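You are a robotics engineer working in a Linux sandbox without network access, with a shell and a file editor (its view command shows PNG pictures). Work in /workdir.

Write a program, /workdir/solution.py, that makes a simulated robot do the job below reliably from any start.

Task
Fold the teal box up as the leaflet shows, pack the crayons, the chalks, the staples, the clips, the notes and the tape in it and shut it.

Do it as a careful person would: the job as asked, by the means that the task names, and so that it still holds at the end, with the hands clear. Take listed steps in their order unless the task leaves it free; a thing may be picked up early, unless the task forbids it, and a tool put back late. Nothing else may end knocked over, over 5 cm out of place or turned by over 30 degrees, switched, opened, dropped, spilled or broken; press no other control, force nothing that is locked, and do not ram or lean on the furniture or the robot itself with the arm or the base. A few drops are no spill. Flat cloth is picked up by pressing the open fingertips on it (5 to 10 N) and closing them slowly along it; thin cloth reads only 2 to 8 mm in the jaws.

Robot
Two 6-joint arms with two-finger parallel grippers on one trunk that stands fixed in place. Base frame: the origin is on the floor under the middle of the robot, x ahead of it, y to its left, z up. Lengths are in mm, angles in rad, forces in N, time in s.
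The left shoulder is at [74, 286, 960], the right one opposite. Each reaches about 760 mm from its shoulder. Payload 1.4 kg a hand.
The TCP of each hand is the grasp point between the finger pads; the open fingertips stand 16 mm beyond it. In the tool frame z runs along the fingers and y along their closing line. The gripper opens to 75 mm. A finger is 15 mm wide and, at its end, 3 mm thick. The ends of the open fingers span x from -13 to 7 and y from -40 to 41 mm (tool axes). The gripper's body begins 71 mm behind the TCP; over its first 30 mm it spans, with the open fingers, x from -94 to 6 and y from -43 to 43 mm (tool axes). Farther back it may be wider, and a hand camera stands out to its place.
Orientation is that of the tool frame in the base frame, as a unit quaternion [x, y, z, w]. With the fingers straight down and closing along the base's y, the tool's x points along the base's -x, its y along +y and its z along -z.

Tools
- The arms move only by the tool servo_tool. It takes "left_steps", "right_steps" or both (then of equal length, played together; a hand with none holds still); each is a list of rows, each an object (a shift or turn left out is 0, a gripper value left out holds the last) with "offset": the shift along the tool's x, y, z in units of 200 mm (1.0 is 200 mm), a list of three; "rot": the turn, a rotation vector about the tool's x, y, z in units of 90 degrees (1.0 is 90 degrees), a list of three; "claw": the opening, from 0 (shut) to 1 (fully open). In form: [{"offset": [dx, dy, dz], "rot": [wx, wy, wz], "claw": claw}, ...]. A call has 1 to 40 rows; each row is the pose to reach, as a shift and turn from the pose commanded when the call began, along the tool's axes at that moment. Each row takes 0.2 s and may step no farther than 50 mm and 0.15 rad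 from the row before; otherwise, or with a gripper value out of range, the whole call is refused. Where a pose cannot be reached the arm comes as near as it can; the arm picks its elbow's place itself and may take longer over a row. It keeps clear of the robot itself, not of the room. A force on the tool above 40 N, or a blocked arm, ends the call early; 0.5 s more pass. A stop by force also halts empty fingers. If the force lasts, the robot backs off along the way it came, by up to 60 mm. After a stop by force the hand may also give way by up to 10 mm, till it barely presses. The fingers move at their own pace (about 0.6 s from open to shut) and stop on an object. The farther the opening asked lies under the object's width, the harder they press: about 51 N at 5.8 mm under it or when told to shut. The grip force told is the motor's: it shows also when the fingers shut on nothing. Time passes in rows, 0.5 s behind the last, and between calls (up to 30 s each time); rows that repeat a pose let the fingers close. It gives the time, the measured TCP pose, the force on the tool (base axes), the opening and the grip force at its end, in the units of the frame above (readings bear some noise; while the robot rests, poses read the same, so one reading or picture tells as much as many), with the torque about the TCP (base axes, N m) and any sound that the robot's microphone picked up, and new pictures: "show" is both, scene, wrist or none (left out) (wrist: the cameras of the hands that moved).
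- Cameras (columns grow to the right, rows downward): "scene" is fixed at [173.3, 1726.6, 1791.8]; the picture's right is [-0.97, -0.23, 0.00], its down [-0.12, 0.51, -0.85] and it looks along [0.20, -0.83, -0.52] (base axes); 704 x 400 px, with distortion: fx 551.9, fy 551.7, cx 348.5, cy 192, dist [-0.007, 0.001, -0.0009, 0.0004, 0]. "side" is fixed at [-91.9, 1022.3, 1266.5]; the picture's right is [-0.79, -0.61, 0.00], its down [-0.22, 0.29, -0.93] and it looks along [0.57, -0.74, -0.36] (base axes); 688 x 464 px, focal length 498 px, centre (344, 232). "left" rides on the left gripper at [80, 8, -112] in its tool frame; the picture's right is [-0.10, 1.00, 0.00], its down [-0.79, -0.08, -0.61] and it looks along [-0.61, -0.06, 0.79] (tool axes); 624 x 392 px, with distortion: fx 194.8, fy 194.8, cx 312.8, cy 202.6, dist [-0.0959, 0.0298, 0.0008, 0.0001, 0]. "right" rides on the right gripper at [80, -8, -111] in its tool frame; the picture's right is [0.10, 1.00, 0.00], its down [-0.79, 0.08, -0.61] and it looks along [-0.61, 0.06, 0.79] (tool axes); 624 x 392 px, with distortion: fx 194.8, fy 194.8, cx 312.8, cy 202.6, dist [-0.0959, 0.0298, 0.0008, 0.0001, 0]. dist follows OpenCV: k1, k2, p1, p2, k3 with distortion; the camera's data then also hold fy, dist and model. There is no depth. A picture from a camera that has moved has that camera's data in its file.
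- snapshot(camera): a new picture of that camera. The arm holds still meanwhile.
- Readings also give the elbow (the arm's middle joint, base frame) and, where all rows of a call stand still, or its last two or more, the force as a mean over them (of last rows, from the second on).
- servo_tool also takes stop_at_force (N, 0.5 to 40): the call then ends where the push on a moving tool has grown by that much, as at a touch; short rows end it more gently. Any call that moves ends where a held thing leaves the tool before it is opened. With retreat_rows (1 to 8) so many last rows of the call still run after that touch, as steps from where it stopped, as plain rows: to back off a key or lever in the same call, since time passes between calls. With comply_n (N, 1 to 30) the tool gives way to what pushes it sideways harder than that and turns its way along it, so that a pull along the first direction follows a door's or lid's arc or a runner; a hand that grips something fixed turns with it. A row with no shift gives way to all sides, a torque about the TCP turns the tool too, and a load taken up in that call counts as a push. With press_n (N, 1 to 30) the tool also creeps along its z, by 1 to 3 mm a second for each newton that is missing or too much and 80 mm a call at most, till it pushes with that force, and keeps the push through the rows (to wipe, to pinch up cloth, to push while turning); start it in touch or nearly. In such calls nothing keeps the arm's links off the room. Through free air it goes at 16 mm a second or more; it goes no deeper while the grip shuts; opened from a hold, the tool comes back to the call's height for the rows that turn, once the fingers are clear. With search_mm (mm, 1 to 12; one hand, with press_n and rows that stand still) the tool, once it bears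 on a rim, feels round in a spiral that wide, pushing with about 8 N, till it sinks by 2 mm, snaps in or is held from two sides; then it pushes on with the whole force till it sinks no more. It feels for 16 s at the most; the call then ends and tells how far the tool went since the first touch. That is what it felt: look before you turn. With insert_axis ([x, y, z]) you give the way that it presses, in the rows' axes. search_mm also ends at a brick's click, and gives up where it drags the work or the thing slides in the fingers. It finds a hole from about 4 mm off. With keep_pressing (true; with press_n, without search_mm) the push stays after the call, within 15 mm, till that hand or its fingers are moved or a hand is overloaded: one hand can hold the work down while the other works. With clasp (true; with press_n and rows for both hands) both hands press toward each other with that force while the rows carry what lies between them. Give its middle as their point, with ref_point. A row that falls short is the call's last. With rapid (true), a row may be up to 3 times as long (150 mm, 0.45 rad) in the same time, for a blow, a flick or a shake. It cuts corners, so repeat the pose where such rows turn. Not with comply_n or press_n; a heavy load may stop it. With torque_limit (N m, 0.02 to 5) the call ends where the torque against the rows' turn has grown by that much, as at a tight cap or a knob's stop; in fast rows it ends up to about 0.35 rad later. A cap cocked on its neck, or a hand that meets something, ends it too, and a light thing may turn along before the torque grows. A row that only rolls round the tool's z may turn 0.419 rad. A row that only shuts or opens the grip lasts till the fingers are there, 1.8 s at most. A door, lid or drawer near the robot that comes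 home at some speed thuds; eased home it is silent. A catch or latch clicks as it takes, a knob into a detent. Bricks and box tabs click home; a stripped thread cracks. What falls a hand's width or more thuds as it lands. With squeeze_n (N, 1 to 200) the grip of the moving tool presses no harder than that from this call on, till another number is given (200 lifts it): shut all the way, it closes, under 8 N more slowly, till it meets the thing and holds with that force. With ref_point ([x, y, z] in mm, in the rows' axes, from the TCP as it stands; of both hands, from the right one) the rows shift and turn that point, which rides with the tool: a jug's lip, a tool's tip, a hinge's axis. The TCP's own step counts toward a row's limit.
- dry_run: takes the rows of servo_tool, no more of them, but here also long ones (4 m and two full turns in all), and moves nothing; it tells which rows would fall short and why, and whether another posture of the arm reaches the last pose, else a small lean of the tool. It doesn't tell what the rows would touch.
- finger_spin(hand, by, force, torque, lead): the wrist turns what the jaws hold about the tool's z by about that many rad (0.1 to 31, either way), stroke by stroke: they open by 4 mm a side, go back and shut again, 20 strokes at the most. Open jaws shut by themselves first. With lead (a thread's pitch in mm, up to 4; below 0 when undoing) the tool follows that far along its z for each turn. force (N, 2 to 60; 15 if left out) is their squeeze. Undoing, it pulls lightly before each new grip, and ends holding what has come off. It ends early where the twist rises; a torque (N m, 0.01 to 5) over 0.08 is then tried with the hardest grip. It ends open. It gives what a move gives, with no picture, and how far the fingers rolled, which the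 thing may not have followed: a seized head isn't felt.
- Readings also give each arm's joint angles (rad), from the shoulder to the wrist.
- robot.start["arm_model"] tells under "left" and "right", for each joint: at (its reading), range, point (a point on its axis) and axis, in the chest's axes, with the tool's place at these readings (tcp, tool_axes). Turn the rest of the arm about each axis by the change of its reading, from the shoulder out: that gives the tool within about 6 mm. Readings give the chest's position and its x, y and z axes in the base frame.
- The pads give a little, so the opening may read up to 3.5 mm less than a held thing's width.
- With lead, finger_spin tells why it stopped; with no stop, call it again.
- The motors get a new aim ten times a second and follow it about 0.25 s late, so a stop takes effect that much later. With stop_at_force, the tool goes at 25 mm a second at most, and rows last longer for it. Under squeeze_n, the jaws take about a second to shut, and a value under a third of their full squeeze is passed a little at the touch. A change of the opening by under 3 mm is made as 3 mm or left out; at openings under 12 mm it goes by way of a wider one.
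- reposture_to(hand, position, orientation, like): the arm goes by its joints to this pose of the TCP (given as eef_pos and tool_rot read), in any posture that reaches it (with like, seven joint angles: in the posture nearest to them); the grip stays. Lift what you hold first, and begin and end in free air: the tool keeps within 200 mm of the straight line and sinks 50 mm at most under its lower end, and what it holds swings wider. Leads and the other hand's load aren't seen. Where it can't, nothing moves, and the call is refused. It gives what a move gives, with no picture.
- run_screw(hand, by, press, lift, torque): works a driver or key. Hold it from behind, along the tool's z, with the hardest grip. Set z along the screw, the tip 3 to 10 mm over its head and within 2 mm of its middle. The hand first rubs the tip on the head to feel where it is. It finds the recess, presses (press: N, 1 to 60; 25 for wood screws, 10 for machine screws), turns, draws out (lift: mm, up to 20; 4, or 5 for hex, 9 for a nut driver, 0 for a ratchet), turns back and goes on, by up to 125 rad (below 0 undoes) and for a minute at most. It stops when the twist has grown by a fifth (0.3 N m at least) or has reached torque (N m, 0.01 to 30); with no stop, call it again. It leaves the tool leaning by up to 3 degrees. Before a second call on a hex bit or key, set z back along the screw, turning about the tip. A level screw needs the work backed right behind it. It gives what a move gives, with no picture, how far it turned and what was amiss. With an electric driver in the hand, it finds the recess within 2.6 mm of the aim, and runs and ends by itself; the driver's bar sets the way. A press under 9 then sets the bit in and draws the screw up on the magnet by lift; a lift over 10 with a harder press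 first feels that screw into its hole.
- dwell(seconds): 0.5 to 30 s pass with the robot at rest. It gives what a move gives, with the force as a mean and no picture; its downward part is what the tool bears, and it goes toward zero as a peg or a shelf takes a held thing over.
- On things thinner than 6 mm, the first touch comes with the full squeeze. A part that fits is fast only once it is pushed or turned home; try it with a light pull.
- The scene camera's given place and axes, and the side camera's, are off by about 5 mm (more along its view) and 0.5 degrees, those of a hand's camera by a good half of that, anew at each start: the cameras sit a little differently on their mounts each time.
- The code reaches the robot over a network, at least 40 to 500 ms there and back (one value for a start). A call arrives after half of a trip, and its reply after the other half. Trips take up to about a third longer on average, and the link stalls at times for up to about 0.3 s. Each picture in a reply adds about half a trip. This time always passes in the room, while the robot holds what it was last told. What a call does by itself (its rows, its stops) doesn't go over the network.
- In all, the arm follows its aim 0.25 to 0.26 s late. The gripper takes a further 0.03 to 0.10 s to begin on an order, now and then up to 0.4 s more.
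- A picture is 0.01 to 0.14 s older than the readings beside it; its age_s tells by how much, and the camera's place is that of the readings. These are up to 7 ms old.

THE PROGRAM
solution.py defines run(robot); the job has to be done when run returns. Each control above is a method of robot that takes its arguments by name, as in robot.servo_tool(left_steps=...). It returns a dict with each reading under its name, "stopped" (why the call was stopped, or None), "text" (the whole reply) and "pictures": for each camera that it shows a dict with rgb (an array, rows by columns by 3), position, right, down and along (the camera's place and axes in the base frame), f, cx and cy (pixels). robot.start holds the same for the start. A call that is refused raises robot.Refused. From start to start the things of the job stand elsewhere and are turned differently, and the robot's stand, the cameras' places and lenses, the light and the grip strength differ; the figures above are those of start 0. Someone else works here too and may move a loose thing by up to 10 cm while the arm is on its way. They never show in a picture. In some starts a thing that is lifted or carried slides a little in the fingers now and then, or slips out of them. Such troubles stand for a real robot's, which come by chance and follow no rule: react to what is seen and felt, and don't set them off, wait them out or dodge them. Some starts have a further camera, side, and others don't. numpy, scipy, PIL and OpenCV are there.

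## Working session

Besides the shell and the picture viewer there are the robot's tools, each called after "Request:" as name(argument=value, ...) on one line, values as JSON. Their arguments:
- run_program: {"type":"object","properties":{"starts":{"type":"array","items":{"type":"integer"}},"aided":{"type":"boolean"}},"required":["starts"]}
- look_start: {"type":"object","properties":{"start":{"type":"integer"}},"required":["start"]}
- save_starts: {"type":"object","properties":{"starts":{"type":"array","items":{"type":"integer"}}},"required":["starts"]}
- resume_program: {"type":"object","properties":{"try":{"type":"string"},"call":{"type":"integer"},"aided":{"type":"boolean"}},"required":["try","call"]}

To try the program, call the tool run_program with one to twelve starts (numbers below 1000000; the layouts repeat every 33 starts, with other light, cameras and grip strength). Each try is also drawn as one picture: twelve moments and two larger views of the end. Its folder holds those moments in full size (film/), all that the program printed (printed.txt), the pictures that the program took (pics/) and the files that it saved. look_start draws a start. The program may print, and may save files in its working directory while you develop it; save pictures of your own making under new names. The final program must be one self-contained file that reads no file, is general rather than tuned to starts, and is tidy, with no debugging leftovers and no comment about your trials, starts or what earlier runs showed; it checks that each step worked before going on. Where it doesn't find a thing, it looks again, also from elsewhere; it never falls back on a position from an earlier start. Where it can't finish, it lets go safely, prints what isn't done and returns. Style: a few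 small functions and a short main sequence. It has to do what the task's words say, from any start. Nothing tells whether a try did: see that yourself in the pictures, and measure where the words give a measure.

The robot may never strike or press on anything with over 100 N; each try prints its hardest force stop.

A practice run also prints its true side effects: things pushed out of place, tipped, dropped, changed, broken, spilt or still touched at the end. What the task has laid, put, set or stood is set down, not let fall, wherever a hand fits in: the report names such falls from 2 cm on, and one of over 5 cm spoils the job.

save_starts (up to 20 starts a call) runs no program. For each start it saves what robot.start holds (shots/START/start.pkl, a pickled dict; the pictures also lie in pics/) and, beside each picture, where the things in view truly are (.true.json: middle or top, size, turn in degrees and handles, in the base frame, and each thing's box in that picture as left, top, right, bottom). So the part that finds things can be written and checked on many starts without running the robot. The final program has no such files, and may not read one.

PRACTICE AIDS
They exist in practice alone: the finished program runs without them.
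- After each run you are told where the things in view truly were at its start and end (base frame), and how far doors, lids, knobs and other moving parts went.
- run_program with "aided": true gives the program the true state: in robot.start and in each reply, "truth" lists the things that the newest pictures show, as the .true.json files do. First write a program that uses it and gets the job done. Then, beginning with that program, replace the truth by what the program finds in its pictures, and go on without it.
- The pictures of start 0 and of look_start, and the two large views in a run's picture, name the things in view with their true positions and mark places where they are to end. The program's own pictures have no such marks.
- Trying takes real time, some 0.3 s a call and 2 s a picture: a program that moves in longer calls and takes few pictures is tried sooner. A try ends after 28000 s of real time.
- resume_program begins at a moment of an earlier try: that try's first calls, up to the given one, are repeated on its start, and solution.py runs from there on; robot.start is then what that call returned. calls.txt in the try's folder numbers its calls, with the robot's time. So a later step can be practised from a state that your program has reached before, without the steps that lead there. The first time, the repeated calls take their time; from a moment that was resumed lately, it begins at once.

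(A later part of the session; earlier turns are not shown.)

View /workdir/v/a.png

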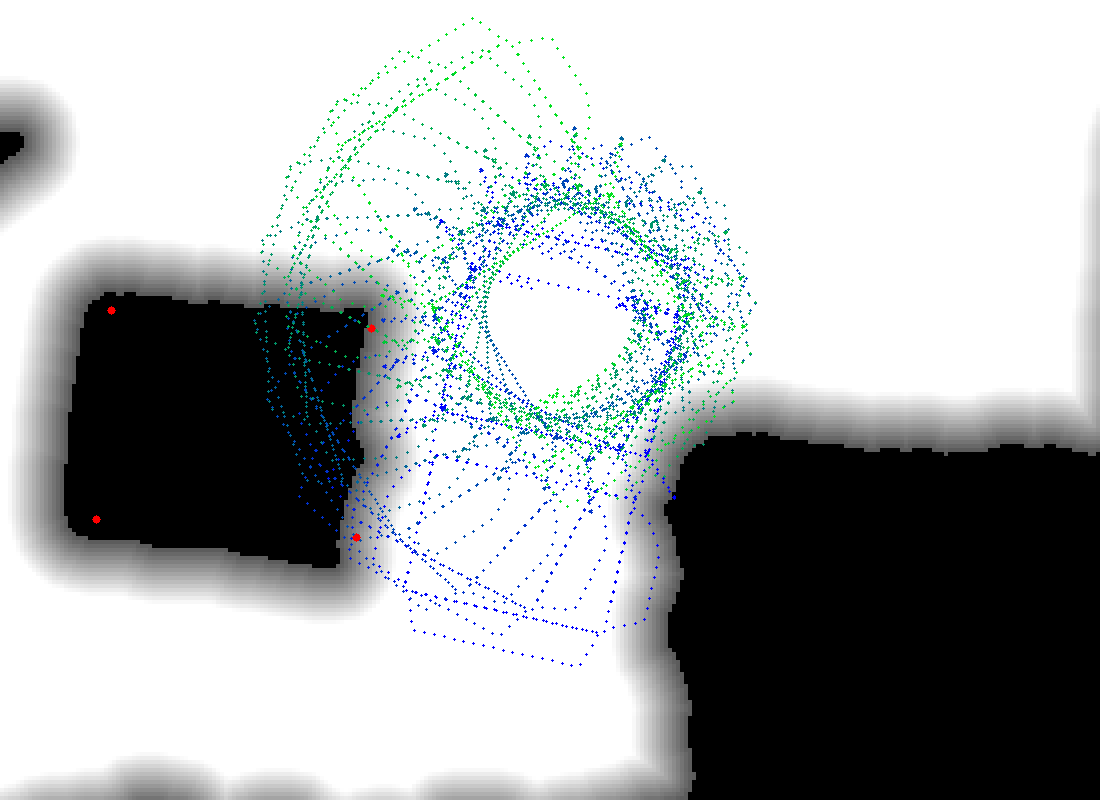

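```bash
cd /workdir; diff src_094/h_tray.py src_096/h_tray.py; cat > rl2.py <<'E'
import sys,re,glob
for d in sum((sorted(glob.glob(f'runs/{p}')) for p in sys.argv[2:]),[]):
    L=open(d+'/log.txt').read().split('\n'); T={}; k=0; print(d)
    for l in L:
        if 'fold_back' in l: break
        for n,v in re.findall(r'\b([a-z]+):(-?\d+)',l.split('|')[-1]): T[n]=int(v)
        if 'roll_flap' in l: k+=1
        if k>int(sys.argv[1]): break
        m=re.match(r'(\d+) (roll|rocked|top) (.) \[(.*?)\] F \[(.*?)\] o ([\d.]+)',l)
        if 'roll_flap' in l: print('   start',*[f'{n}:{T.get(n,0)}' for n in ('fw','wt','iw','lfe','rfe','ls','rs')])
        if m:
            p=[float(x) for x in m[4].split()]; F=[float(x) for x in m[5].split()]
            print(f'   {m[1]} {m[2]} {m[3]} y{p[1]:.0f} z{p[2]:.0f} F {F[1]:.0f} {F[2]:.0f} o{float(m[6]):.0f} |',*[T.get(n,0) for n in ('fw','wt','iw')],'|',*[T.get(n,0) for n in ('lfe','rfe','ls','rs')])
E
python3 rl2.py 1 '094_start*' | grep -vE 'rocked|top'
```

```text
2a3
> SWEPT = 157                                                  # how far an ear is bent, so as to rest clear of the rising wall
23a25,30
> def beside(job, name, yaw, distance):
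>     """The pose with the shut fingertips at this distance outside the side that bears an ear."""
>     spot, (side, outward) = behind_ear(job, name, yaw, 0), PANELS[name][:2]
>     return shift(*distance * PANELS[side][1] - 70 * outward + (33 - spot[2, 3]) * Z) @ spot
> 
> 
27,28c34,36
<     poses = np.array([[behind_ear(job, name, yaw, angle) for angle in (-68, -20, 30, 90, 145)] for yaw in yaws])
<     free = clearance(poses, 0, job.raised([name])).min(1)
---
>     poses = np.array([[behind_ear(job, name, yaw, angle) for angle in (-68, -20, 30, 90, SWEPT)] + [beside(job, name, yaw, 15)]
>                       for yaw in yaws])
>     free = clearance(poses[:, :-1], 0, job.raised([name])).min(1)
34c42,52
< def fold_ear(job, name, later=()):
---
> def right_side(job, arm, name, yaw):
>     """Push the side that bears an ear upright again; one that leans outward would let the wall jam the ear."""
>     side, outside = PANELS[name][0], beside(job, name, yaw, 18)
>     job.move(arm, job.aims([shift(*18 * PANELS[side][1]) @ behind_ear(job, name, yaw, 0), outside]))
>     job.move(arm, job.placed([Aim(beside(job, name, yaw, 0), 0, -4 * PANELS[side][1])] * 3), step=5)
>     trace(job, arm, 'side')
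>     job.move(arm, job.aims([outside]), step=10)
>     job.angles[side] = 91
> 
> 
> def fold_ear(job, name):
38,39c56,57
<         return [Aim(behind_ear(job, name, yaw, angle), 0, job.panel(name, {name: angle})[:3, 2] * np.clip((angle - start) / 10, 0, 1.8))
<                 for angle in np.linspace(start - 24, ends[0], 18)]
---
>         return [Aim(behind_ear(job, name, yaw, angle), 0, job.panel(name, {name: angle})[:3, 2] * np.clip((angle - start) / 10, 0, 2.2))
>                 for angle in np.linspace(start - 24, SWEPT, 18)]
42,44c60,61
<         ways = ear_ways(job, name)
<         arrange(job, [ways, *later], 25)
<         arm, yaw = hold_floor(job, ways, sweep, 70)
---
>         arrange(job, [ear_ways(job, name)], 25)
>         arm, yaw = hold_floor(job, ear_ways(job, name), sweep, 70)
46a64
>         job.wait(3)
48,50c66,69
<         ends.pop(0)
<         back = job.aims([behind_ear(job, name, yaw, angle) for angle in range(130, 49, -20)])
<         job.move(arm, back + [Aim(shift(0, 0, 70) @ back[-1].pose)])
---
>         job.move(arm, job.aims([behind_ear(job, name, yaw, angle) for angle in range(130, 49, -20)]))
>         if 'front' in name:
>             right_side(job, arm, name, yaw)
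>         job.move(arm, [Aim(shift(0, 0, 70) @ arm.goal)])
54,55c73,74
<     ends = [145, 151, 157, 160, 160]
<     require(work_on(job, name, 66, step, 5), f'the {name} would not fold')
---
>     work_on(job, name, 78, step, 2)
>     require(work_on(job, name, 66, step, 3), f'the {name} would not fold')
98,99c117,118
<            (91, 88, 10, 6, 55, 2, -13)]
< CURLING = [(91, 90, 25, 0, 44, 1, -16), (91, 85, 50, 0, 30, 0, -14), (91, 80, 80, 0, 14, 0, -10), (90, 90, 90, 0, 9, 0, -5)]
---
>            (91, 88, 10, 6, 45, 2, -13)]
> CURLING = [(91, 90, 25, 0, 42, 1, -16), (91, 85, 50, 0, 30, 0, -14), (91, 80, 80, 0, 14, 0, -10), (90, 90, 90, 0, 9, 0, -5)]
runs/094_start12
   start fw:33 wt:1 iw:1 lfe:77 rfe:81 ls:83 rs:87
   329 roll l y-65 z61 F -8 2 o55 | 92 46 12 | 106 118 82 87
   331 roll l y-60 z46 F -5 12 o55 | 92 62 22 | 106 112 84 87
   333 roll l y-60 z44 F -4 14 o55 | 92 64 27 | 106 108 85 87
   335 roll l y-55 z14 F -1 6 o30 | 90 98 48 | 90 90 90 87
   337 roll l y-67 z15 F 3 4 o9 | 90 70 110 | 90 90 90 87
runs/094_start24
   start fw:33 wt:1 iw:1 lfe:75 rfe:88 ls:82 rs:92
   373 roll l y-69 z64 F -7 3 o54 | 91 44 12 | 98 108 82 92
   375 roll l y-51 z35 F -0 6 o55 | 91 97 12 | 98 93 91 92
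   377 roll l y-45 z22 F 2 4 o55 | 90 98 18 | 98 91 91 92
   382 roll l y-52 z8 F -1 6 o28 | 88 98 58 | 98 90 91 92
   384 roll l y-65 z10 F 3 7 o9 | 90 71 109 | 98 90 91 92
runs/094_start25
   start fw:32 wt:1 iw:1 lfe:77 rfe:84 ls:83 rs:90
   286 roll l y-65 z62 F -5 3 o55 | 91 45 12 | 96 102 82 90
   288 roll l y-60 z42 F -4 8 o55 | 91 84 13 | 98 96 89 90
   290 roll l y-56 z30 F -1 7 o55 | 91 98 18 | 93 93 91 90
   292 roll l y-52 z5 F 0 5 o29 | 89 98 57 | 93 90 91 91
   294 roll l y-65 z5 F 3 4 o9 | 90 72 109 | 93 90 91 91
runs/094_start26
   start fw:27 wt:1 iw:1 lfe:79 rfe:79 ls:82 rs:87
   295 roll l y-63 z62 F -7 2 o55 | 93 41 12 | 116 122 82 87
   297 roll l y-59 z48 F -7 16 o55 | 93 68 12 | 118 121 82 87
   299 roll l y-60 z49 F -4 19 o55 | 93 69 12 | 118 120 83 87
runs/094_start31
   start fw:32 wt:1 iw:1 lfe:76 rfe:77 ls:83 rs:84
   314 roll l y-71 z64 F -6 3 o55 | 92 42 12 | 110 112 83 84
   316 roll l y-65 z48 F -5 12 o55 | 92 67 14 | 111 112 84 84
   318 roll l y-66 z42 F -5 14 o55 | 92 80 16 | 111 111 90 84
   320 roll l y-57 z37 F -2 26 o33 | 91 84 26 | 103 103 92 84
   322 roll l y-69 z22 F 1 16 o9 | 90 69 111 | 90 90 92 84
runs/094_start33
   start fw:31 wt:1 iw:1 lfe:76 rfe:88 ls:82 rs:92
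   406 roll l y-68 z64 F -7 3 o55 | 91 42 12 | 97 105 82 92
   408 roll l y-54 z36 F -1 3 o55 | 90 95 9 | 90 90 90 92
   410 roll l y-52 z28 F -1 6 o55 | 91 99 17 | 90 90 90 92
   412 roll l y-54 z11 F 0 5 o28 | 90 98 55 | 90 90 90 92
   414 roll l y-67 z11 F 3 3 o9 | 90 72 109 | 90 90 90 92
runs/094_start4
   start fw:31 wt:1 iw:1 lfe:74 rfe:88 ls:83 rs:92
   376 roll l y-69 z62 F -8 1 o55 | 91 54 11 | 98 108 83 91
   378 roll l y-59 z37 F -2 5 o55 | 91 88 16 | 90 90 83 92
   380 roll l y-58 z20 F -3 -0 o55 | 70 43 6 | 88 89 83 92
   385 roll l y-66 z11 F -4 6 o28 | 68 50 8 | 88 89 90 92
   387 roll l y-70 z20 F 0 13 o6 | 80 18 2 | 89 89 90 92
runs/094_start42
   start fw:34 wt:1 iw:1 lfe:86 rfe:80 ls:90 rs:82
   363 roll l y-64 z58 F -7 4 o55 | 92 51 12 | 112 99 89 82
   365 roll l y-63 z46 F -4 13 o55 | 91 65 27 | 104 99 89 82
   367 roll l y-64 z44 F -4 12 o55 | 91 78 28 | 99 99 89 82
   372 roll l y-50 z4 F -0 12 o29 | 88 97 55 | 99 90 90 90
   374 roll l y-56 z5 F 1 5 o18 | 89 79 88 | 99 90 90 90
runs/094_start47
   start fw:32 wt:1 iw:1 lfe:88 rfe:79 ls:92 rs:84
   373 roll l y-68 z64 F -7 3 o55 | 92 40 12 | 112 110 83 84
   375 roll l y-63 z49 F -5 15 o55 | 92 70 14 | 112 111 84 84
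   377 roll l y-64 z43 F -5 18 o55 | 91 87 13 | 109 109 92 84
   379 roll l y-52 z40 F -1 33 o30 | 91 87 14 | 109 108 92 92
runs/094_start50
   start fw:28 wt:1 iw:1 lfe:81 rfe:78 ls:88 rs:83
   311 roll l y-66 z65 F -6 2 o54 | 92 42 12 | 107 100 85 83
   313 roll l y-60 z46 F -4 8 o55 | 91 66 20 | 103 102 85 83
   315 roll l y-60 z42 F -4 15 o55 | 91 62 36 | 102 101 86 83
   317 roll l y-54 z16 F -2 7 o30 | 90 98 47 | 102 90 90 90
   319 roll l y-66 z17 F 2 8 o9 | 90 70 109 | 90 90 90 90
runs/094_start63
   start fw:32 wt:1 iw:1 lfe:78 rfe:86 ls:82 rs:90
   365 roll l y-70 z64 F -7 4 o55 | 91 38 12 | 98 108 82 90
   367 roll l y-60 z40 F -3 7 o55 | 91 96 10 | 91 91 90 90
   369 roll l y-50 z25 F -0 4 o55 | 91 98 21 | 90 90 90 90
   371 roll l y-55 z7 F 1 3 o29 | 90 98 57 | 90 90 90 90
   373 roll l y-67 z8 F 1 2 o9 | 90 70 110 | 90 90 90 90
runs/094_start7
   start fw:32 wt:1 iw:1 lfe:79 rfe:83 ls:86 rs:88
   304 roll l y-65 z63 F -6 1 o55 | 91 49 11 | 99 105 86 86
   306 roll l y-60 z37 F -4 6 o55 | 91 82 16 | 98 98 89 88
   308 roll l y-58 z26 F -2 4 o55 | 91 98 15 | 92 92 90 90
   310 roll l y-62 z13 F -0 8 o28 | 91 98 50 | 90 91 90 90
   312 roll l y-72 z14 F 2 7 o9 | 90 69 111 | 90 90 90 90
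```

```bash
cd /workdir; python3 rl2.py 1 '096_start*' | grep -vE 'rocked|top'; sed -n 1,45p src/c_box.py
```

```text
runs/096_start10
   start fw:34 wt:1 iw:1 lfe:98 rfe:96 ls:92 rs:92
   338 roll l y-65 z62 F -4 3 o55 | 91 54 11 | 110 110 92 92
   340 roll l y-57 z38 F -3 6 o55 | 91 88 11 | 110 110 92 92
   342 roll l y-55 z38 F -4 14 o46 | 91 86 16 | 109 102 92 92
   344 roll l y-64 z8 F -1 4 o30 | 88 93 58 | 90 90 92 92
   346 roll l y-74 z7 F -0 4 o8 | 90 74 106 | 90 90 92 92
runs/096_start11
   start fw:34 wt:1 iw:1 lfe:89 rfe:98 ls:90 rs:92
   340 roll l y-70 z65 F -5 3 o55 | 91 49 11 | 109 110 90 92
   342 roll l y-57 z40 F -3 6 o55 | 91 87 11 | 108 109 90 92
   344 roll l y-54 z40 F -4 16 o45 | 91 87 14 | 100 108 90 92
   349 roll l y-59 z8 F -2 4 o30 | 90 98 54 | 90 92 90 92
   351 roll l y-71 z8 F 0 3 o9 | 90 70 110 | 90 90 90 92
runs/096_start13
   start fw:34 wt:1 iw:1 lfe:92 rfe:95 ls:90 rs:92
   286 roll l y-69 z64 F -6 4 o55 | 91 46 12 | 109 109 90 92
   288 roll l y-63 z45 F -5 10 o55 | 91 84 11 | 109 109 90 92
   290 roll l y-59 z43 F -6 18 o44 | 91 89 12 | 106 106 90 92
   292 roll l y-54 z43 F -2 30 o31 | 91 88 16 | 105 105 90 92
   294 roll l y-65 z35 F 2 23 o14 | 89 93 67 | 90 90 90 92
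runs/096_start14
   start fw:33 wt:1 iw:1 lfe:94 rfe:94 ls:93 rs:91
   475 roll l y-64 z62 F -4 3 o55 | 91 53 12 | 94 96 93 91
   477 roll l y-55 z38 F -2 6 o55 | 90 71 28 | 94 95 93 91
   479 roll l y-53 z27 F -1 5 o45 | 91 88 28 | 94 95 93 91
   484 roll l y-62 z9 F -2 6 o30 | 90 98 54 | 91 91 93 91
   486 roll l y-73 z10 F -0 5 o9 | 90 69 111 | 90 90 93 91
runs/096_start16
   start fw:34 wt:1 iw:1 lfe:94 rfe:93 ls:94 rs:91
   316 roll l y-67 z65 F -4 3 o55 | 91 48 11 | 94 96 94 91
   318 roll l y-61 z45 F -5 11 o55 | 90 70 23 | 94 94 94 91
   320 roll l y-57 z46 F -5 21 o44 | 90 70 23 | 94 94 94 91
   322 roll l y-57 z45 F -2 32 o33 | 90 69 24 | 94 94 94 91
runs/096_start18
   start fw:35 wt:1 iw:1 lfe:94 rfe:98 ls:92 rs:92
   262 roll l y-60 z63 F -4 2 o55 | 91 58 11 | 110 110 92 92
   264 roll l y-52 z38 F -2 8 o55 | 91 88 11 | 109 110 92 92
   266 roll l y-52 z38 F -3 12 o46 | 91 84 19 | 108 108 92 92
   268 roll l y-60 z9 F -0 4 o30 | 89 97 55 | 91 91 92 92
   273 roll l y-70 z8 F 2 3 o8 | 90 71 110 | 90 90 92 92
runs/096_start19
   start fw:34 wt:1 iw:1 lfe:92 rfe:95 ls:92 rs:92
   288 roll l y-68 z66 F -5 4 o55 | 91 45 11 | 109 109 92 92
   290 roll l y-58 z37 F -2 4 o55 | 91 88 11 | 108 108 92 92
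   292 roll l y-55 z37 F -5 12 o45 | 90 89 13 | 106 107 92 92
   294 roll l y-60 z13 F -2 7 o30 | 91 98 50 | 93 93 92 92
   296 roll l y-72 z12 F 1 6 o9 | 90 70 110 | 90 90 92 92
runs/096_start21
   start fw:34 wt:1 iw:1 lfe:94 rfe:97 ls:94 rs:92
   335 roll l y-63 z65 F -3 4 o55 | 91 57 11 | 94 97 94 92
   337 roll l y-57 z46 F -6 14 o55 | 90 68 25 | 94 97 94 92
   339 roll l y-55 z28 F -1 5 o45 | 91 78 44 | 93 97 94 92
   341 roll l y-62 z9 F -1 3 o30 | 89 82 69 | 90 91 94 92
   343 roll l y-73 z8 F -1 3 o8 | 90 70 110 | 90 90 94 92
runs/096_start59
   start fw:33 wt:1 iw:1 lfe:93 rfe:93 ls:93 rs:93
   307 roll l y-44 z72 F -7 4 o55 | 91 34 13 | 94 94 92 93
   309 roll l y-36 z48 F -5 7 o55 | 90 69 26 | 94 93 92 93
   311 roll l y-32 z31 F 0 5 o45 | 91 98 30 | 94 93 92 92
   313 roll l y-38 z10 F 2 6 o30 | 88 90 70 | 90 90 92 92
   315 roll l y-56 z12 F 4 1 o9 | 90 72 108 | 90 90 92 92
runs/096_start6
   start fw:34 wt:1 iw:1 lfe:95 rfe:94 ls:89 rs:92
   385 roll l y-68 z63 F -5 3 o55 | 91 44 13 | 109 109 89 92
   387 roll l y-59 z40 F -3 6 o55 | 91 83 11 | 109 109 89 92
   389 roll l y-55 z34 F -3 12 o45 | 91 89 16 | 102 102 89 92
   391 roll l y-59 z13 F -0 7 o30 | 91 99 49 | 93 93 89 92
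   393 roll l y-70 z13 F 2 6 o9 | 90 71 109 | 90 90 89 92
runs/096_start75
   start fw:34 wt:1 iw:1 lfe:94 rfe:98 ls:92 rs:92
   391 roll l y-58 z57 F -6 3 o55 | 91 57 11 | 94 98 92 92
   393 roll l y-44 z31 F -0 8 o55 | 90 72 39 | 94 98 92 92
   398 roll l y-41 z14 F -1 1 o45 | 54 43 17 | 94 90 92 92
   403 roll l y-54 z3 F -2 10 o29 | 49 55 21 | 90 90 92 92
   405 roll l y-50 z21 F 3 16 o6 | 75 11 8 | 90 90 92 92
runs/096_start96
   start fw:24 wt:1 iw:1 lfe:97 rfe:94 ls:92 rs:94
   315 roll l y-67 z62 F -7 3 o55 | 91 45 12 | 97 94 92 94
   317 roll l y-63 z46 F -7 16 o55 | 90 69 24 | 97 94 92 94
   319 roll l y-59 z47 F -5 22 o45 | 90 70 23 | 97 94 92 94
# ---------------------------------------------------------------- the box and how it is seen

CARD = 3.0


def mirrored(half):
    return half + [(-x, y) for x, y in reversed(half)]


def blank():
    """The panels: name -> parent, outward direction, distance of the hinge, outline."""
    panels = {
        'floor': (None, Y, 0, mirrored([(106.5, -74), (106.5, 74)])),
        'front wall': ('floor', -Y, 74, mirrored([(106.5, -119.1), (106.5, -74)])),
        'wall top': ('front wall', -Y, 119.1, mirrored([(103.9, -125.9), (103.9, -119.1)])),
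        'inner wall': ('wall top', -Y, 125.9, mirrored(
            [(42, -169), (42, -172), (77, -172), (77, -169), (101.3, -169), (103.7, -125.9)])),
        'back wall': ('floor', Y, 74, mirrored([(106.5, 74), (106.5, 118.8)])),
        'lid': ('back wall', Y, 118.8, mirrored([(102.3, 118.8), (102.3, 257)])),
        'tuck': ('lid', Y, 257, mirrored([(97.8, 257), (85.4, 294.1)]))}
    right = {
        'side': ('floor', X, 106.5, [(106.5, -70.7), (152, -70.7), (152, 70.7), (106.5, 70.7)]),
        'front ear': ('side', -Y, 70.7, [(109.5, -70.7), (109.5, -129.4), (140, -129.4), (150, -109.7), (150, -70.7)]),
        'back ear': ('side', Y, 70.7, [(150, 70.7), (150, 103.6), (140, 123.3), (109.5, 123.3), (109.5, 70.7)]),
        'wing': ('lid', X, 102.3, [(102.3, 126), (112, 130.5), (121, 137), (130.5, 149.5), (139.2, 166.8),
                                   (139.2, 236), (102.3, 251.2)])}
    for side, sign in (('right ', 1), ('left ', -1)):
        for name, (parent, outward, hinge, outline) in right.items():
            panels[side + name] = (side + parent if parent == 'side' else parent, outward * [sign, 1, 1], hinge,
                                   [(sign * x, y) for x, y in outline[::sign]])
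    return panels


PANELS = blank()
NAMES = list(PANELS)
SIDES = ['left side', 'right side']
HINGES = np.array([outward * distance + Z * CARD / 2 for _, outward, distance, _ in PANELS.values()])
HINGE_AXES = np.array([np.cross(outward, Z) for _, outward, _, _ in PANELS.values()])
SLOTS = [[(x, -70), (x, -65), (x + 36.5, -65), (x + 36.5, -70)] for x in (-77.5, 41)]


def panel_map():
    """Which panel lies where in the flat blank, in cells of a quarter millimetre."""
    cells = np.full((2000, 1300), 255, np.uint8)
    for index, outline in [*enumerate(panel[3] for panel in PANELS.values()), *((255, slot) for slot in SLOTS)]:
```

```bash
cd /workdir; for s in 096_start75 096_start59 094_start4 096_start18 094_start24 096_start13; do echo $s; awk '/#### [0-9]+ roll_flap/{k++} k==1' runs/$s/log.txt | head -11 | cut -c1-210; done
```

```text
096_start75
#### 368 roll_flap
   left arrange 1383 -> [444. 243. 136.] [60.  0.] hops [(np.int32(0), 11)]
371 seel ok 0.91/0.01 d[-0.3 -3.4  1.6] fw:36 rs:93 rfe:97 rbe:-45 ls:93 lfe:95 lbe:-45 | rs:92 rfe:98 rbe:-45 fw:34 wt:1 iw:1 lfe:94 box 481,380,742 -16 t0
378 seel ok 0.92/0.02 d[-1.4 -0.7 -0.7] fw:35 rs:92 rfe:98 rbe:-45 ls:92 lfe:95 lbe:-46 | rs:92 rfe:98 rbe:-45 fw:34 wt:1 iw:1 lfe:94 box 453,233,742 135 t0
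   left choose hold [-45.  55.   3.] cost 40 17
382 seer ok 0.88/0.01 d[-0.2  2.8 -2.1] fw:36 rs:91 rfe:100 rbe:-45 ls:93 lfe:95 lbe:-45 | lbe:-45 ls:92 lfe:94 rs:92 fw:34 box 453,233,742 135 t0
388 seel ok 0.82/0.01 d[ 6.  -0.2  2.4] fw:34 rs:92 rfe:99 rbe:-45 ls:93 lfe:92 lbe:-45 | iw:1 lbe:-45 wt:1 ls:92 fw:34 rfe:98 box 455,236,741 135 t0
391 roll l [ 34.4 -57.6  57.1] F [-0.4 -5.8  3.1] o 54.9 wt:57 iw:11 fw:91 rfe:98 lbe:-45 ls:92 lfe:94 box 445,233,741 140 t0
393 roll l [ 36.5 -44.2  31. ] F [ 0.4 -0.4  8. ] o 55.2 wt:72 iw:39 fw:90 rfe:98 lbe:-45 ls:92 rs:92 box 445,233,741 140 t0
  ! 394 ['stopped in row 3 (left hand): the held thing left the tool; the commanded pose is now the measured one']
398 roll l [ 43.7 -41.   13.5] F [-0.7 -1.2  1.1] o 45.1 fw:54 wt:43 rfe:90 iw:17 ls:92 lbe:-45 rs:92 box 433,218,741 140 t0
096_start59
#### 281 roll_flap
   left arrange 1377 -> [ 503.  169. -110.] [84.  0.] hops [(np.int32(0), 12)]
284 seel ok 0.81/0.02 d[-4.9  0.9  1.9] fw:34 rs:94 rfe:92 rbe:-37 ls:91 lfe:92 lbe:-44 | ls:93 lfe:93 lbe:-45 fw:33 wt:1 iw:1 rfe:93 box 422,443,742 -4 t0
291 seel ok 0.71/0.02 d[0.1 0.3 7.7] fw:33 rs:94 rfe:92 rbe:-37 ls:90 lfe:92 lbe:-43 | ls:92 lfe:93 lbe:-45 fw:33 wt:1 iw:1 rfe:93 box 502,174,741 -108 t0
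   left choose hold [45. 55.  3.] cost 78 75
295 seer ok 0.97/0.01 d[ -2.2  -1.2 -13.9] fw:33 rs:92 rfe:92 rbe:-35 ls:92 lfe:92 lbe:-46 | rs:93 rbe:-35 rfe:93 fw:33 ls:92 box 502,174,741 -108 t0
298 seer ok 0.96/0.01 d[ 0.3 -0.3  1.2] fw:34 rs:92 rfe:92 rbe:-34 ls:93 lfe:92 lbe:-46 | rs:93 rbe:-35 rfe:93 fw:33 ls:92 box 502,174,741 -108 t0
304 seel ok 0.91/0.01 d[-2.6  2.6  4.5] fw:34 rs:93 rfe:92 rbe:-34 ls:92 lfe:92 lbe:-46 | iw:1 rs:93 rbe:-35 wt:1 fw:33 rfe:93 lfe:93 box 502,174,741 -108 t0
307 roll l [-27.9 -44.4  72.2] F [-1.  -7.   3.7] o 54.8 iw:13 wt:34 fw:91 rs:93 rbe:-35 lfe:94 rfe:94 box 529,168,741 -120 t0
309 roll l [-25.4 -35.6  47.6] F [-0.  -4.6  7.3] o 55.1 wt:69 iw:26 fw:90 rs:93 lfe:94 rbe:-35 rfe:93 box 529,168,741 -120 t0
311 roll l [-25.5 -32.1  30.6] F [-0.4  0.   5.4] o 45.1 wt:98 fw:91 iw:30 lfe:94 rs:92 rbe:-35 rfe:93 box 529,168,741 -120 t0
094_start4
#### 363 roll_flap
   left choose hold [ 0. 55.  3.] cost 13 11
367 seer ok 0.83/0.01 d[-0.7  6.5  4.6] fw:32 rs:92 rfe:83 rbe:-43 ls:85 lfe:77 lbe:-46 | rbe:-45 rs:92 lbe:-44 ls:83 rfe:88 fw:31 box 398,322,741 171 t0
373 seel ok 0.82/0.01 d[ 2.5 -6.   0.5] fw:31 rs:91 rfe:85 rbe:-43 ls:84 lfe:75 lbe:-46 | iw:1 wt:1 rs:92 rbe:-45 fw:31 ls:83 box 400,325,741 171 t0
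376 roll l [ 24.8 -69.   61.6] F [-3.4 -7.8  1.3] o 54.7 wt:54 iw:11 fw:91 rfe:108 lfe:98 rs:91 rbe:-45 box 398,324,741 171 t0
378 roll l [ 26.1 -58.7  36.9] F [-1.2 -2.3  5. ] o 55.1 wt:88 iw:16 fw:91 rfe:90 rs:92 lfe:90 rbe:-45 box 398,324,741 171 t0
380 roll l [ 34.6 -57.7  20.5] F [-2.3 -2.9 -0.1] o 55.3 fw:70 wt:43 rfe:89 iw:6 rs:92 lfe:88 rbe:-45 box 398,324,741 171 t0
  ! 381 ['stopped in row 6 (left hand): the held thing left the tool; the commanded pose is now the measured one']
385 roll l [ 36.4 -66.1  10.7] F [ 0.4 -3.5  5.6] o 28.4 fw:68 rfe:89 wt:50 iw:8 rs:92 lfe:88 ls:90 box 397,314,741 171 t0
387 roll l [ 37.9 -69.9  19.9] F [ 2.   0.5 13.1] o 6.5 fw:80 wt:18 rfe:89 iw:2 rs:92 lfe:89 ls:90 box 397,314,741 171 t0
393 seer ok 0.75/0.02 d[-0.8  0.9  1.5] fw:53 wt:29 rs:93 rfe:85 rbe:-43 ls:85 lfe:75 lbe:-45 | rs:92 rbe:-45 rfe:88 iw:5 wt:32 fw:50 box 396,314,741 171 t0
096_start18
#### 249 roll_flap
   left choose hold [ 0. 55.  3.] cost 12 10
253 seer ok 0.89/0.00 d[-6.1  2.7  2. ] fw:37 rs:92 rfe:101 rbe:-35 ls:93 lfe:96 lbe:-35 | lbe:-35 ls:92 rbe:-35 rs:92 lfe:94 rfe:98 box 388,294,741 168 t0
259 seel ok 0.70/0.01 d[ 8.5 -4.7  3.2] fw:37 rs:92 rfe:101 rbe:-35 ls:92 lfe:95 lbe:-35 | iw:1 wt:1 lbe:-35 ls:92 rs:92 fw:35 box 388,294,741 168 t0
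262 roll l [ 29.4 -59.6  62.9] F [-1.8 -4.4  2. ] o 54.9 iw:11 wt:58 fw:91 rfe:110 rs:92 lfe:110 lbe:-35 box 388,294,741 168 t0
264 roll l [ 31.  -51.5  37.8] F [-0.  -2.2  7.8] o 54.9 iw:11 wt:88 fw:91 rfe:110 rs:92 lfe:109 lbe:-35 box 388,294,741 169 t0
266 roll l [ 30.8 -52.2  38.3] F [-1.  -3.1 12.5] o 46.5 iw:19 wt:84 fw:91 rfe:108 rs:92 lfe:108 lbe:-35 box 388,294,741 169 t0
268 roll l [ 33.6 -60.5   8.6] F [-0.9 -0.1  4.2] o 30.1 iw:55 fw:89 wt:97 rfe:91 rs:92 lfe:91 lbe:-35 box 388,294,741 169 t0
  ! 269 ['stopped in row 4 (left hand): the held thing left the tool; the commanded pose is now the measured one']
273 roll l [ 29.1 -69.6   7.8] F [3.8 1.6 2.6] o 8.4 fw:90 iw:110 wt:71 rfe:90 lfe:90 rs:92 ls:92 box 387,292,741 168 t0
  ! 278 ['heard: click, click']
094_start24
#### 360 roll_flap
   left choose hold [-45.  55.   3.] cost 9 7
364 seer ok 0.85/0.01 d[-1.  -1.  -0.5] fw:34 rs:92 rfe:87 rbe:-43 ls:83 lfe:74 lbe:-45 | lbe:-45 ls:82 lfe:75 rs:92 fw:33 box 398,200,742 160 t0
370 seel ok 0.89/0.01 d[ 1.5 -1.  -2.4] fw:34 rs:92 rfe:87 rbe:-43 ls:82 lfe:74 lbe:-45 | iw:1 lbe:-45 ls:82 wt:1 fw:33 rfe:88 box 399,203,741 160 t0
373 roll l [ 32.4 -69.1  64.4] F [ 0.3 -7.1  2.6] o 54.4 wt:44 iw:12 fw:91 rfe:108 lbe:-43 ls:82 lfe:98 box 391,197,741 165 t0
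375 roll l [ 37.  -51.1  35.4] F [-2.2 -0.4  6.2] o 55.0 wt:97 iw:12 fw:91 rfe:93 lbe:-43 ls:91 rs:92 box 391,196,741 165 t0
377 roll l [ 43.7 -44.7  21.7] F [-0.9  1.9  4.3] o 55.4 iw:18 fw:90 wt:98 rfe:91 lbe:-43 ls:91 rs:92 box 391,197,741 165 t0
  ! 378 ['stopped in row 6 (left hand): the held thing left the tool; the commanded pose is now the measured one']
382 roll l [ 45.6 -52.2   8.3] F [-1.  -1.1  5.5] o 28.5 iw:58 fw:88 rfe:90 wt:98 lbe:-43 ls:91 rs:92 box 391,197,741 164 t0
384 roll l [ 40.8 -64.7   9.5] F [3.5 3.  7.3] o 8.6 fw:90 iw:109 rfe:90 wt:71 lbe:-43 ls:91 rs:92 box 393,199,741 162 t0
391 rocked l [ 24.5 -64.6   7.8] F [-4.3 -1.5 15.6] o 9.0 fw:90 iw:102 wt:78 rfe:90 lfe:90 rs:92 ls:91 box 385,201,741 160 t0
096_start13
#### 273 roll_flap
   left choose hold [45. 55.  3.] cost 16 7
277 seer ok 0.83/0.01 d[-2.1  6.4 -2.6] fw:36 rs:92 rfe:96 rbe:-34 ls:89 lfe:94 lbe:-43 | rbe:-36 rs:92 rfe:95 ls:90 fw:34 box 356,352,742 -167 t0
283 seel BAD 0.61/0.02 d[0. 0. 0.] fw:34 rs:92 rfe:94 rbe:-33 ls:87 lfe:95 lbe:-43 | iw:1 rbe:-36 rs:92 wt:1 fw:34 rfe:95 box 357,354,741 -167 t0
286 roll l [ 22.2 -69.2  64.2] F [-0.8 -6.4  3.6] o 54.6 wt:46 iw:12 fw:91 rfe:109 rbe:-36 rs:92 lfe:109 box 358,353,741 -168 t0
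288 roll l [ 21.4 -63.   45. ] F [ 0.2 -5.4 10.1] o 54.8 wt:84 iw:11 fw:91 rfe:109 rbe:-36 rs:92 lfe:109 box 358,353,741 -168 t0
290 roll l [ 21.8 -59.1  43.2] F [-1.1 -5.8 17.8] o 44.5 wt:89 iw:12 fw:91 rfe:106 rbe:-36 rs:92 lfe:106 box 358,353,741 -168 t0
292 roll l [ 23.8 -53.7  43.2] F [-0.3 -2.4 29.9] o 30.7 wt:88 iw:16 fw:91 rfe:105 rbe:-36 rs:92 lfe:105 box 358,353,741 -168 t0
294 roll l [ 22.2 -65.2  34.7] F [ 1.1  1.5 23.4] o 14.1 wt:93 iw:67 fw:89 rfe:90 rbe:-36 rs:92 lfe:90 box 358,353,741 -168 t0
300 seer ok 0.86/0.02 d[3.6 2.1 2.8] fw:30 wt:57 iw:42 rs:90 rfe:94 rbe:-34 ls:92 lfe:92 lbe:-44 | rs:92 rbe:-36 rfe:89 iw:34 wt:51 fw:52 box 357,352,741 -168 t0
   evidence 28 by 6
```

```bash
cd /workdir; python3 rl2.py 4 096_start16 096_start75 096_start96 096_start13 094_start42 094_start47 094_start4 094_start26 | awk '/^runs/{k=0;print;next} /start/{k++} k>1' | cut -c1-70
```

```text
runs/096_start16
   start fw:51 wt:41 iw:10 lfe:94 rfe:94 ls:94 rs:91
   349 roll l y-40 z60 F -9 -0 o73 | 91 41 10 | 94 94 94 91
   351 roll l y-61 z42 F -6 9 o49 | 68 54 41 | 94 94 94 91
   353 roll l y-71 z31 F -5 9 o46 | 56 52 71 | 94 105 94 91
   355 roll l y-70 z30 F -4 20 o44 | 62 31 92 | 94 113 94 92
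   357 roll l y-74 z30 F 0 19 o44 | 61 31 92 | 94 102 94 92
   start fw:52 wt:40 iw:52 lfe:94 rfe:94 ls:94 rs:91
   378 roll l y-44 z58 F -10 -1 o72 | 91 40 52 | 94 94 94 91
   380 roll l y-56 z31 F -4 2 o44 | 91 51 62 | 94 94 94 91
   382 roll l y-59 z22 F -1 0 o44 | 82 55 69 | 93 94 94 91
   390 roll l y-64 z8 F -2 3 o29 | 88 40 111 | 92 91 92 91
   392 roll l y-74 z6 F -0 0 o8 | 91 58 121 | 90 90 91 91
   399 rocked l y-72 z4 F -2 11 o9 | 90 61 119 | 90 90 91 91
   start fw:52 wt:36 iw:68 lfe:89 rfe:89 ls:91 rs:91
   422 roll l y-48 z57 F -11 -2 o72 | 91 36 68 | 90 90 91 91
   424 roll l y-59 z30 F -5 2 o44 | 90 40 77 | 92 92 91 91
   426 roll l y-62 z20 F -3 1 o44 | 81 40 80 | 92 92 91 91
   428 roll l y-67 z9 F -4 -0 o32 | 88 19 126 | 90 90 91 91
   430 roll l y-77 z5 F -1 0 o8 | 91 57 122 | 90 90 91 91
   437 rocked l y-76 z5 F -2 12 o9 | 91 60 119 | 90 90 92 91
runs/096_start75
   start fw:48 wt:28 iw:13 lfe:90 rfe:90 ls:92 rs:92
   429 roll l y-31 z58 F -5 -1 o73 | 91 28 13 | 90 90 92 92
   431 roll l y-61 z34 F -7 6 o47 | 53 44 58 | 90 90 92 92
   433 roll l y-70 z22 F -5 6 o45 | 41 57 69 | 95 95 92 92
   435 roll l y-70 z21 F -4 17 o43 | 47 38 87 | 114 114 92 92
   437 roll l y-72 z21 F 2 12 o43 | 46 38 87 | 109 110 92 92
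   start fw:46 wt:38 iw:49 lfe:95 rfe:98 ls:92 rs:92
   473 roll l y-35 z57 F -8 -2 o72 | 91 38 49 | 95 98 91 92
   475 roll l y-41 z28 F -2 1 o44 | 85 57 63 | 95 98 91 92
   477 roll l y-46 z18 F -0 2 o44 | 78 48 79 | 95 90 91 92
   482 roll l y-50 z10 F 2 9 o35 | 83 4 126 | 95 89 91 92
   484 roll l y-56 z8 F 5 6 o34 | 84 3 129 | 95 90 91 92
   start fw:52 wt:20 iw:73 lfe:89 rfe:90 ls:91 rs:92
   520 roll l y-44 z53 F -11 -1 o73 | 91 20 73 | 89 91 90 90
   522 roll l y-53 z26 F -5 2 o44 | 90 38 85 | 91 91 90 90
   524 roll l y-56 z11 F -3 -0 o44 | 82 38 92 | 91 90 90 90
   529 roll l y-63 z4 F -2 8 o29 | 88 47 112 | 90 90 90 90
   531 roll l y-75 z5 F -1 1 o9 | 91 59 120 | 90 90 90 90
   541 rocked l y-64 z3 F -2 15 o9 | 90 61 119 | 90 90 91 90
runs/096_start96
   start fw:51 wt:40 iw:10 lfe:97 rfe:94 ls:92 rs:94
   356 roll l y-41 z58 F -9 -0 o73 | 91 40 10 | 97 94 92 94
   358 roll l y-47 z56 F -4 17 o46 | 91 40 10 | 97 94 92 94
   360 roll l y-73 z38 F -4 12 o46 | 52 86 23 | 97 94 92 94
   362 roll l y-79 z32 F -3 21 o43 | 48 51 74 | 97 94 92 94
   364 roll l y-82 z31 F 1 21 o43 | 45 50 76 | 97 94 92 94
   start fw:50 wt:45 iw:41 lfe:97 rfe:94 ls:92 rs:94
   385 roll l y-40 z58 F -8 -0 o72 | 91 45 42 | 97 94 92 94
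   387 roll l y-49 z32 F -2 2 o44 | 88 67 55 | 97 94 92 92
   389 roll l y-52 z22 F -2 2 o44 | 80 67 59 | 93 93 92 92
   394 roll l y-58 z10 F -0 5 o29 | 87 68 84 | 90 90 92 92
   396 roll l y-68 z11 F 4 6 o8 | 90 70 110 | 90 90 92 92
   403 rocked l y-67 z10 F -0 17 o9 | 90 73 107 | 90 90 92 92
   417 top l y-65 z52 F 2 21 o0 | 89 82 97 | 90 90 92 92
runs/096_start13
   start fw:52 wt:51 iw:34 lfe:90 rfe:89 ls:90 rs:92
   318 roll l y-50 z55 F -8 -1 o73 | 91 51 34 | 90 90 90 92
   320 roll l y-58 z32 F -4 2 o44 | 91 67 39 | 92 92 90 92
   322 roll l y-59 z22 F -2 1 o44 | 90 78 45 | 92 92 90 92
   327 roll l y-67 z12 F -2 5 o29 | 91 96 55 | 92 92 90 92
   329 roll l y-77 z12 F -1 7 o9 | 90 70 110 | 90 90 90 92
   336 rocked l y-67 z4 F -1 11 o9 | 90 81 100 | 90 90 92 92
   347 top l y-65 z54 F 0 22 o0 | 89 91 88 | 90 90 92 92
runs/094_start42
   start fw:52 wt:56 iw:46 lfe:88 rfe:87 ls:90 rs:90
   395 roll l y-32 z56 F -9 -1 o72 | 90 56 46 | 88 90 90 90
   397 roll l y-39 z25 F -3 2 o44 | 82 70 60 | 88 89 90 90
   399 roll l y-39 z13 F -1 4 o44 | 82 65 67 | 88 89 90 90
   401 roll l y-45 z7 F 2 12 o34 | 85 38 104 | 88 89 90 90
   403 roll l y-46 z8 F 8 7 o32 | 86 32 112 | 88 89 90 90
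   start fw:51 wt:44 iw:62 lfe:87 rfe:87 ls:90 rs:90
   424 roll l y-37 z55 F -9 -0 o72 | 90 44 62 | 87 90 90 90
   426 roll l y-43 z24 F -3 2 o44 | 80 61 68 | 89 89 90 90
   428 roll l y-44 z15 F -0 1 o44 | 80 57 73 | 89 89 90 90
   430 roll l y-49 z3 F -0 8 o34 | 85 41 101 | 89 89 90 90
   432 roll l y-66 z5 F 2 2 o9 | 90 71 109 | 89 90 90 90
   439 rocked l y-63 z3 F -2 14 o9 | 90 80 101 | 90 90 90 90
   450 top l y-66 z46 F 3 19 o0 | 89 86 94 | 90 90 90 90
runs/094_start47
   start fw:52 wt:47 iw:2 lfe:88 rfe:88 ls:92 rs:92
   411 roll l y-35 z58 F -8 -2 o72 | 90 47 2 | 88 90 91 92
   413 roll l y-38 z56 F -3 16 o47 | 90 50 2 | 88 90 91 92
   415 roll l y-67 z36 F -4 11 o47 | 45 106 10 | 88 88 91 92
   417 roll l y-67 z33 F -4 23 o46 | 46 102 15 | 92 91 91 92
   419 roll l y-70 z32 F 1 22 o46 | 43 103 15 | 88 88 91 92
   start fw:42 wt:58 iw:1 lfe:88 rfe:88 ls:91 rs:92
   443 roll l y-38 z56 F -9 -2 o72 | 90 58 1 | 88 90 91 92
   445 roll l y-57 z40 F -6 10 o50 | 65 94 11 | 89 89 91 92
   447 roll l y-58 z34 F -2 12 o48 | 68 62 58 | 89 89 91 92
   449 roll l y-58 z32 F 1 25 o43 | 74 20 104 | 89 89 91 92
   451 roll l y-59 z31 F 4 23 o42 | 75 15 110 | 89 89 91 92
   start fw:52 wt:36 iw:60 lfe:89 rfe:88 ls:91 rs:92
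   475 roll l y-37 z60 F -7 -2 o72 | 90 46 60 | 90 90 91 92
   477 roll l y-50 z28 F -2 2 o43 | 74 48 76 | 89 89 91 92
   479 roll l y-53 z23 F -0 4 o42 | 76 38 88 | 89 89 91 92
   484 roll l y-60 z7 F -2 5 o30 | 87 52 98 | 90 90 92 92
   486 roll l y-70 z7 F 0 4 o8 | 90 63 116 | 90 90 92 92
   493 rocked l y-67 z6 F -0 15 o9 | 90 67 113 | 90 90 92 92
runs/094_start4
   start fw:50 wt:32 iw:5 lfe:89 rfe:88 ls:90 rs:92
   408 roll l y-44 z65 F -3 4 o55 | 75 69 9 | 89 89 89 92
   410 roll l y-43 z55 F -0 21 o54 | 73 95 11 | 89 89 90 92
   412 roll l y-45 z53 F 1 21 o54 | 73 96 11 | 89 89 90 92
   414 roll l y-55 z44 F 3 32 o29 | 73 96 11 | 89 89 90 92
   416 roll l y-70 z46 F 4 29 o0 | 74 94 13 | 89 89 90 92
   start fw:50 wt:54 iw:7 lfe:89 rfe:88 ls:90 rs:92
   443 roll l y-38 z60 F -7 0 o72 | 90 54 7 | 90 90 90 92
   445 roll l y-54 z38 F -5 8 o49 | 67 88 21 | 88 89 90 92
   447 roll l y-56 z33 F -2 10 o45 | 71 49 74 | 90 89 90 92
   449 roll l y-57 z30 F 1 21 o41 | 76 12 113 | 89 89 91 92
   451 roll l y-60 z30 F 5 19 o41 | 75 10 114 | 89 89 91 92
   start fw:50 wt:28 iw:64 lfe:89 rfe:88 ls:91 rs:92
   478 roll l y-48 z56 F -10 -1 o72 | 90 28 64 | 90 90 91 92
   480 roll l y-56 z32 F -4 2 o44 | 90 46 70 | 90 90 91 92
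   482 roll l y-60 z22 F -2 1 o44 | 80 49 78 | 89 89 91 92
   487 roll l y-64 z7 F -2 3 o28 | 88 49 103 | 90 90 91 92
   492 roll l y-74 z7 F -1 1 o8 | 90 61 118 | 90 90 91 92
   499 rocked l y-64 z4 F -3 11 o9 | 90 68 112 | 90 90 91 92
runs/094_start26
   start fw:52 wt:45 iw:1 lfe:88 rfe:120 ls:92 rs:87
   350 roll l y-39 z57 F -11 -1 o73 | 90 45 1 | 85 90 87 92
   352 roll l y-57 z39 F -5 9 o50 | 69 77 10 | 85 89 87 92
   354 roll l y-65 z30 F -3 10 o50 | 62 95 14 | 88 89 89 92
   356 roll l y-69 z24 F 1 18 o44 | 63 31 92 | 88 89 90 92
   358 roll l y-72 z25 F 2 16 o43 | 61 29 94 | 88 89 90 92
   start fw:53 wt:40 iw:52 lfe:88 rfe:89 ls:91 rs:92
   388 roll l y-39 z57 F -9 -0 o73 | 90 50 52 | 88 90 91 92
   390 roll l y-50 z25 F -4 2 o44 | 79 64 62 | 88 89 91 92
   392 roll l y-51 z15 F -1 2 o44 | 76 60 64 | 88 89 91 92
   394 roll l y-54 z7 F 0 6 o34 | 84 9 124 | 88 90 91 92
   396 roll l y-59 z5 F 5 4 o32 | 86 5 130 | 88 90 91 92
   start fw:53 wt:24 iw:73 lfe:88 rfe:89 ls:91 rs:92
   417 roll l y-48 z54 F -10 -1 o73 | 90 24 73 | 88 90 91 92
   419 roll l y-61 z25 F -3 1 o44 | 80 38 83 | 88 89 91 92
   421 roll l y-62 z13 F -2 -0 o44 | 81 38 81 | 88 89 91 92
   423 roll l y-66 z6 F -2 4 o35 | 85 6 126 | 88 90 91 92
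   425 roll l y-68 z2 F 1 1 o31 | 87 6 136 | 88 90 91 92
```

```bash
cd /workdir; cat > el.py <<'E'
import sys,re,glob
for d in sum((sorted(glob.glob(f'runs/{p}')) for p in sys.argv[1:]),[]):
    L=open(d+'/log.txt').read().split('\n'); T={}; out=[]; on=0
    st=lambda:f"{T.get('lfe',0)}/{T.get('ls')} {T.get('rfe',0)}/{T.get('rs')}"
    for l in L:
        for n,v in re.findall(r'\b([a-z]+):(-?\d+)',l.split('|')[-1]): T[n]=int(v)
        if 'fold_front' in l and '####' in l: on=1; out.append(f"sides {T.get('ls')} {T.get('rs')}")
        if not on: continue
        m=re.match(r'\d+ ear ',l)
        if m: k=max(('lfe','rfe'),key=lambda k:T.get(k,0)); out.append(f"[{k} {T[k]}/{T[k[0]+'s']}]")
        if '#### ' in l and ('raise_wall' in l or 'lock_wall' in l): out.append(l.split()[2][:5]+' '+st())
        if 'lock_wall' in l: break
    print(d[5:],*out,sep='  ')
E
python3 el.py '093_start*' '094_start*' '095_start*' '096_start*'
```

```text
093_start12  sides 92 97  [lfe 144/84]  [rfe 149/91]  raise 77/85 80/90  lock_ 86/90 79/86
093_start20  sides 94 97  [lfe 153/85]  [rfe 153/90]  raise 80/86 81/89  lock_ 80/85 86/90
093_start26  sides 94 97  [lfe 150/83]  [rfe 148/86]  raise 79/84 78/87  lock_ 78/84 78/89
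093_start28  sides 94 93  [lfe 143/81]  [rfe 153/89]  raise 75/83 81/88  lock_ 75/81 87/91
093_start31  sides 97 95  [lfe 152/85]  [rfe 157/91]  raise 79/86 81/90  lock_ 78/85 80/89
093_start33  sides 97 97  [lfe 148/86]  [rfe 154/90]  raise 77/87 80/90  lock_ 77/83 87/91
093_start34  sides 95 94  [lfe 143/83]  [rfe 151/87]  raise 76/85 80/86  lock_ 79/86 79/87
093_start37  sides 96 96  [lfe 144/83]  [rfe 152/87]  raise 77/84 81/87  lock_ 76/82 84/89
093_start42  sides 97 97  [lfe 148/87]  [lfe 156/87]  [rfe 155/89]  raise 86/87 83/89  lock_ 85/87 85/90
093_start47  sides 97 97  [lfe 152/91]  [rfe 144/84]  raise 79/91 74/85  lock_ 78/85 77/85
093_start50  sides 93 97  [lfe 144/84]  [rfe 154/85]  raise 75/86 80/85  lock_ 74/81 80/86
093_start63  sides 96 98  [lfe 149/84]  [rfe 159/92]  raise 78/84 83/91  lock_ 78/83 87/91
094_start12  sides 97 97  [lfe 145/87]  [rfe 150/87]  raise 78/88 80/87  lock_ 77/83 81/87
094_start24  sides 94 98  [lfe 146/82]  [rfe 151/89]  raise 76/84 79/88  lock_ 75/82 88/92
094_start25  sides 97 93  [lfe 148/82]  [rfe 149/86]  raise 78/85 79/86  lock_ 77/83 84/90
094_start26  sides 95 94  [lfe 152/83]  [rfe 148/84]  raise 80/83 78/85  lock_ 79/82 79/87
094_start31  sides 97 95  [lfe 148/86]  [rfe 150/91]  raise 77/86 78/91  lock_ 76/83 77/84
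094_start33  sides 97 97  [lfe 146/82]  [rfe 151/90]  raise 76/85 79/90  lock_ 76/82 88/92
094_start4  sides 97 96  [lfe 144/84]  [rfe 154/90]  raise 75/85 80/90  lock_ 74/83 88/92
094_start42  sides 97 92  [lfe 149/87]  [lfe 156/87]  [rfe 151/83]  raise 86/87 80/83  lock_ 86/90 80/82
094_start47  sides 97 97  [lfe 149/91]  [rfe 153/86]  raise 78/91 79/86  lock_ 88/92 79/84
094_start50  sides 97 97  [lfe 146/87]  [rfe 151/85]  raise 76/88 79/86  lock_ 81/88 78/83
094_start63  sides 97 94  [lfe 148/84]  [rfe 152/88]  raise 78/84 79/88  lock_ 78/82 86/90
094_start7  sides 97 97  [lfe 150/86]  [lfe 79/86]  [rfe 158/88]  raise 79/86 83/88  lock_ 79/86 83/88
095_start31
096_start10  sides 97 97  [lfe 172/82]  [rfe 168/90]  raise 99/92 97/92  lock_ 98/92 96/92
096_start11  sides 91 98  [lfe 156/82]  [rfe 172/89]  raise 90/92 100/92  lock_ 89/90 98/92
096_start13  sides 98 94  [lfe 162/85]  [rfe 166/87]  raise 94/94 96/92  lock_ 92/90 95/92
096_start14  sides 97 92  [lfe 165/82]  [rfe 165/85]  raise 95/92 95/92  lock_ 94/93 94/91
096_start16  sides 97 90  [lfe 161/84]  [rfe 163/81]  raise 94/94 94/91  lock_ 94/94 93/91
096_start18  sides 94 94  [lfe 164/82]  [rfe 170/87]  raise 96/92 99/92  lock_ 94/92 98/92
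096_start19  sides 92 93  [lfe 160/83]  [rfe 166/87]  raise 93/93 96/92  lock_ 92/92 95/92
096_start21  sides 97 97  [lfe 159/86]  [rfe 169/90]  raise 94/94 99/92  lock_ 94/94 97/92
096_start59  sides 97 93  [lfe 163/84]  [rfe 162/87]  raise 94/94 94/94  lock_ 93/93 93/93
096_start6  sides 97 97  [lfe 166/84]  [rfe 164/87]  raise 96/92 95/92  lock_ 95/89 94/92
096_start75  sides 97 97  [lfe 163/85]  [rfe 168/88]  raise 95/92 98/92  lock_ 94/92 98/92
096_start96  sides 97 98  [lfe 169/82]  [rfe 165/90]  raise 98/92 96/92  lock_ 97/92 94/94
```

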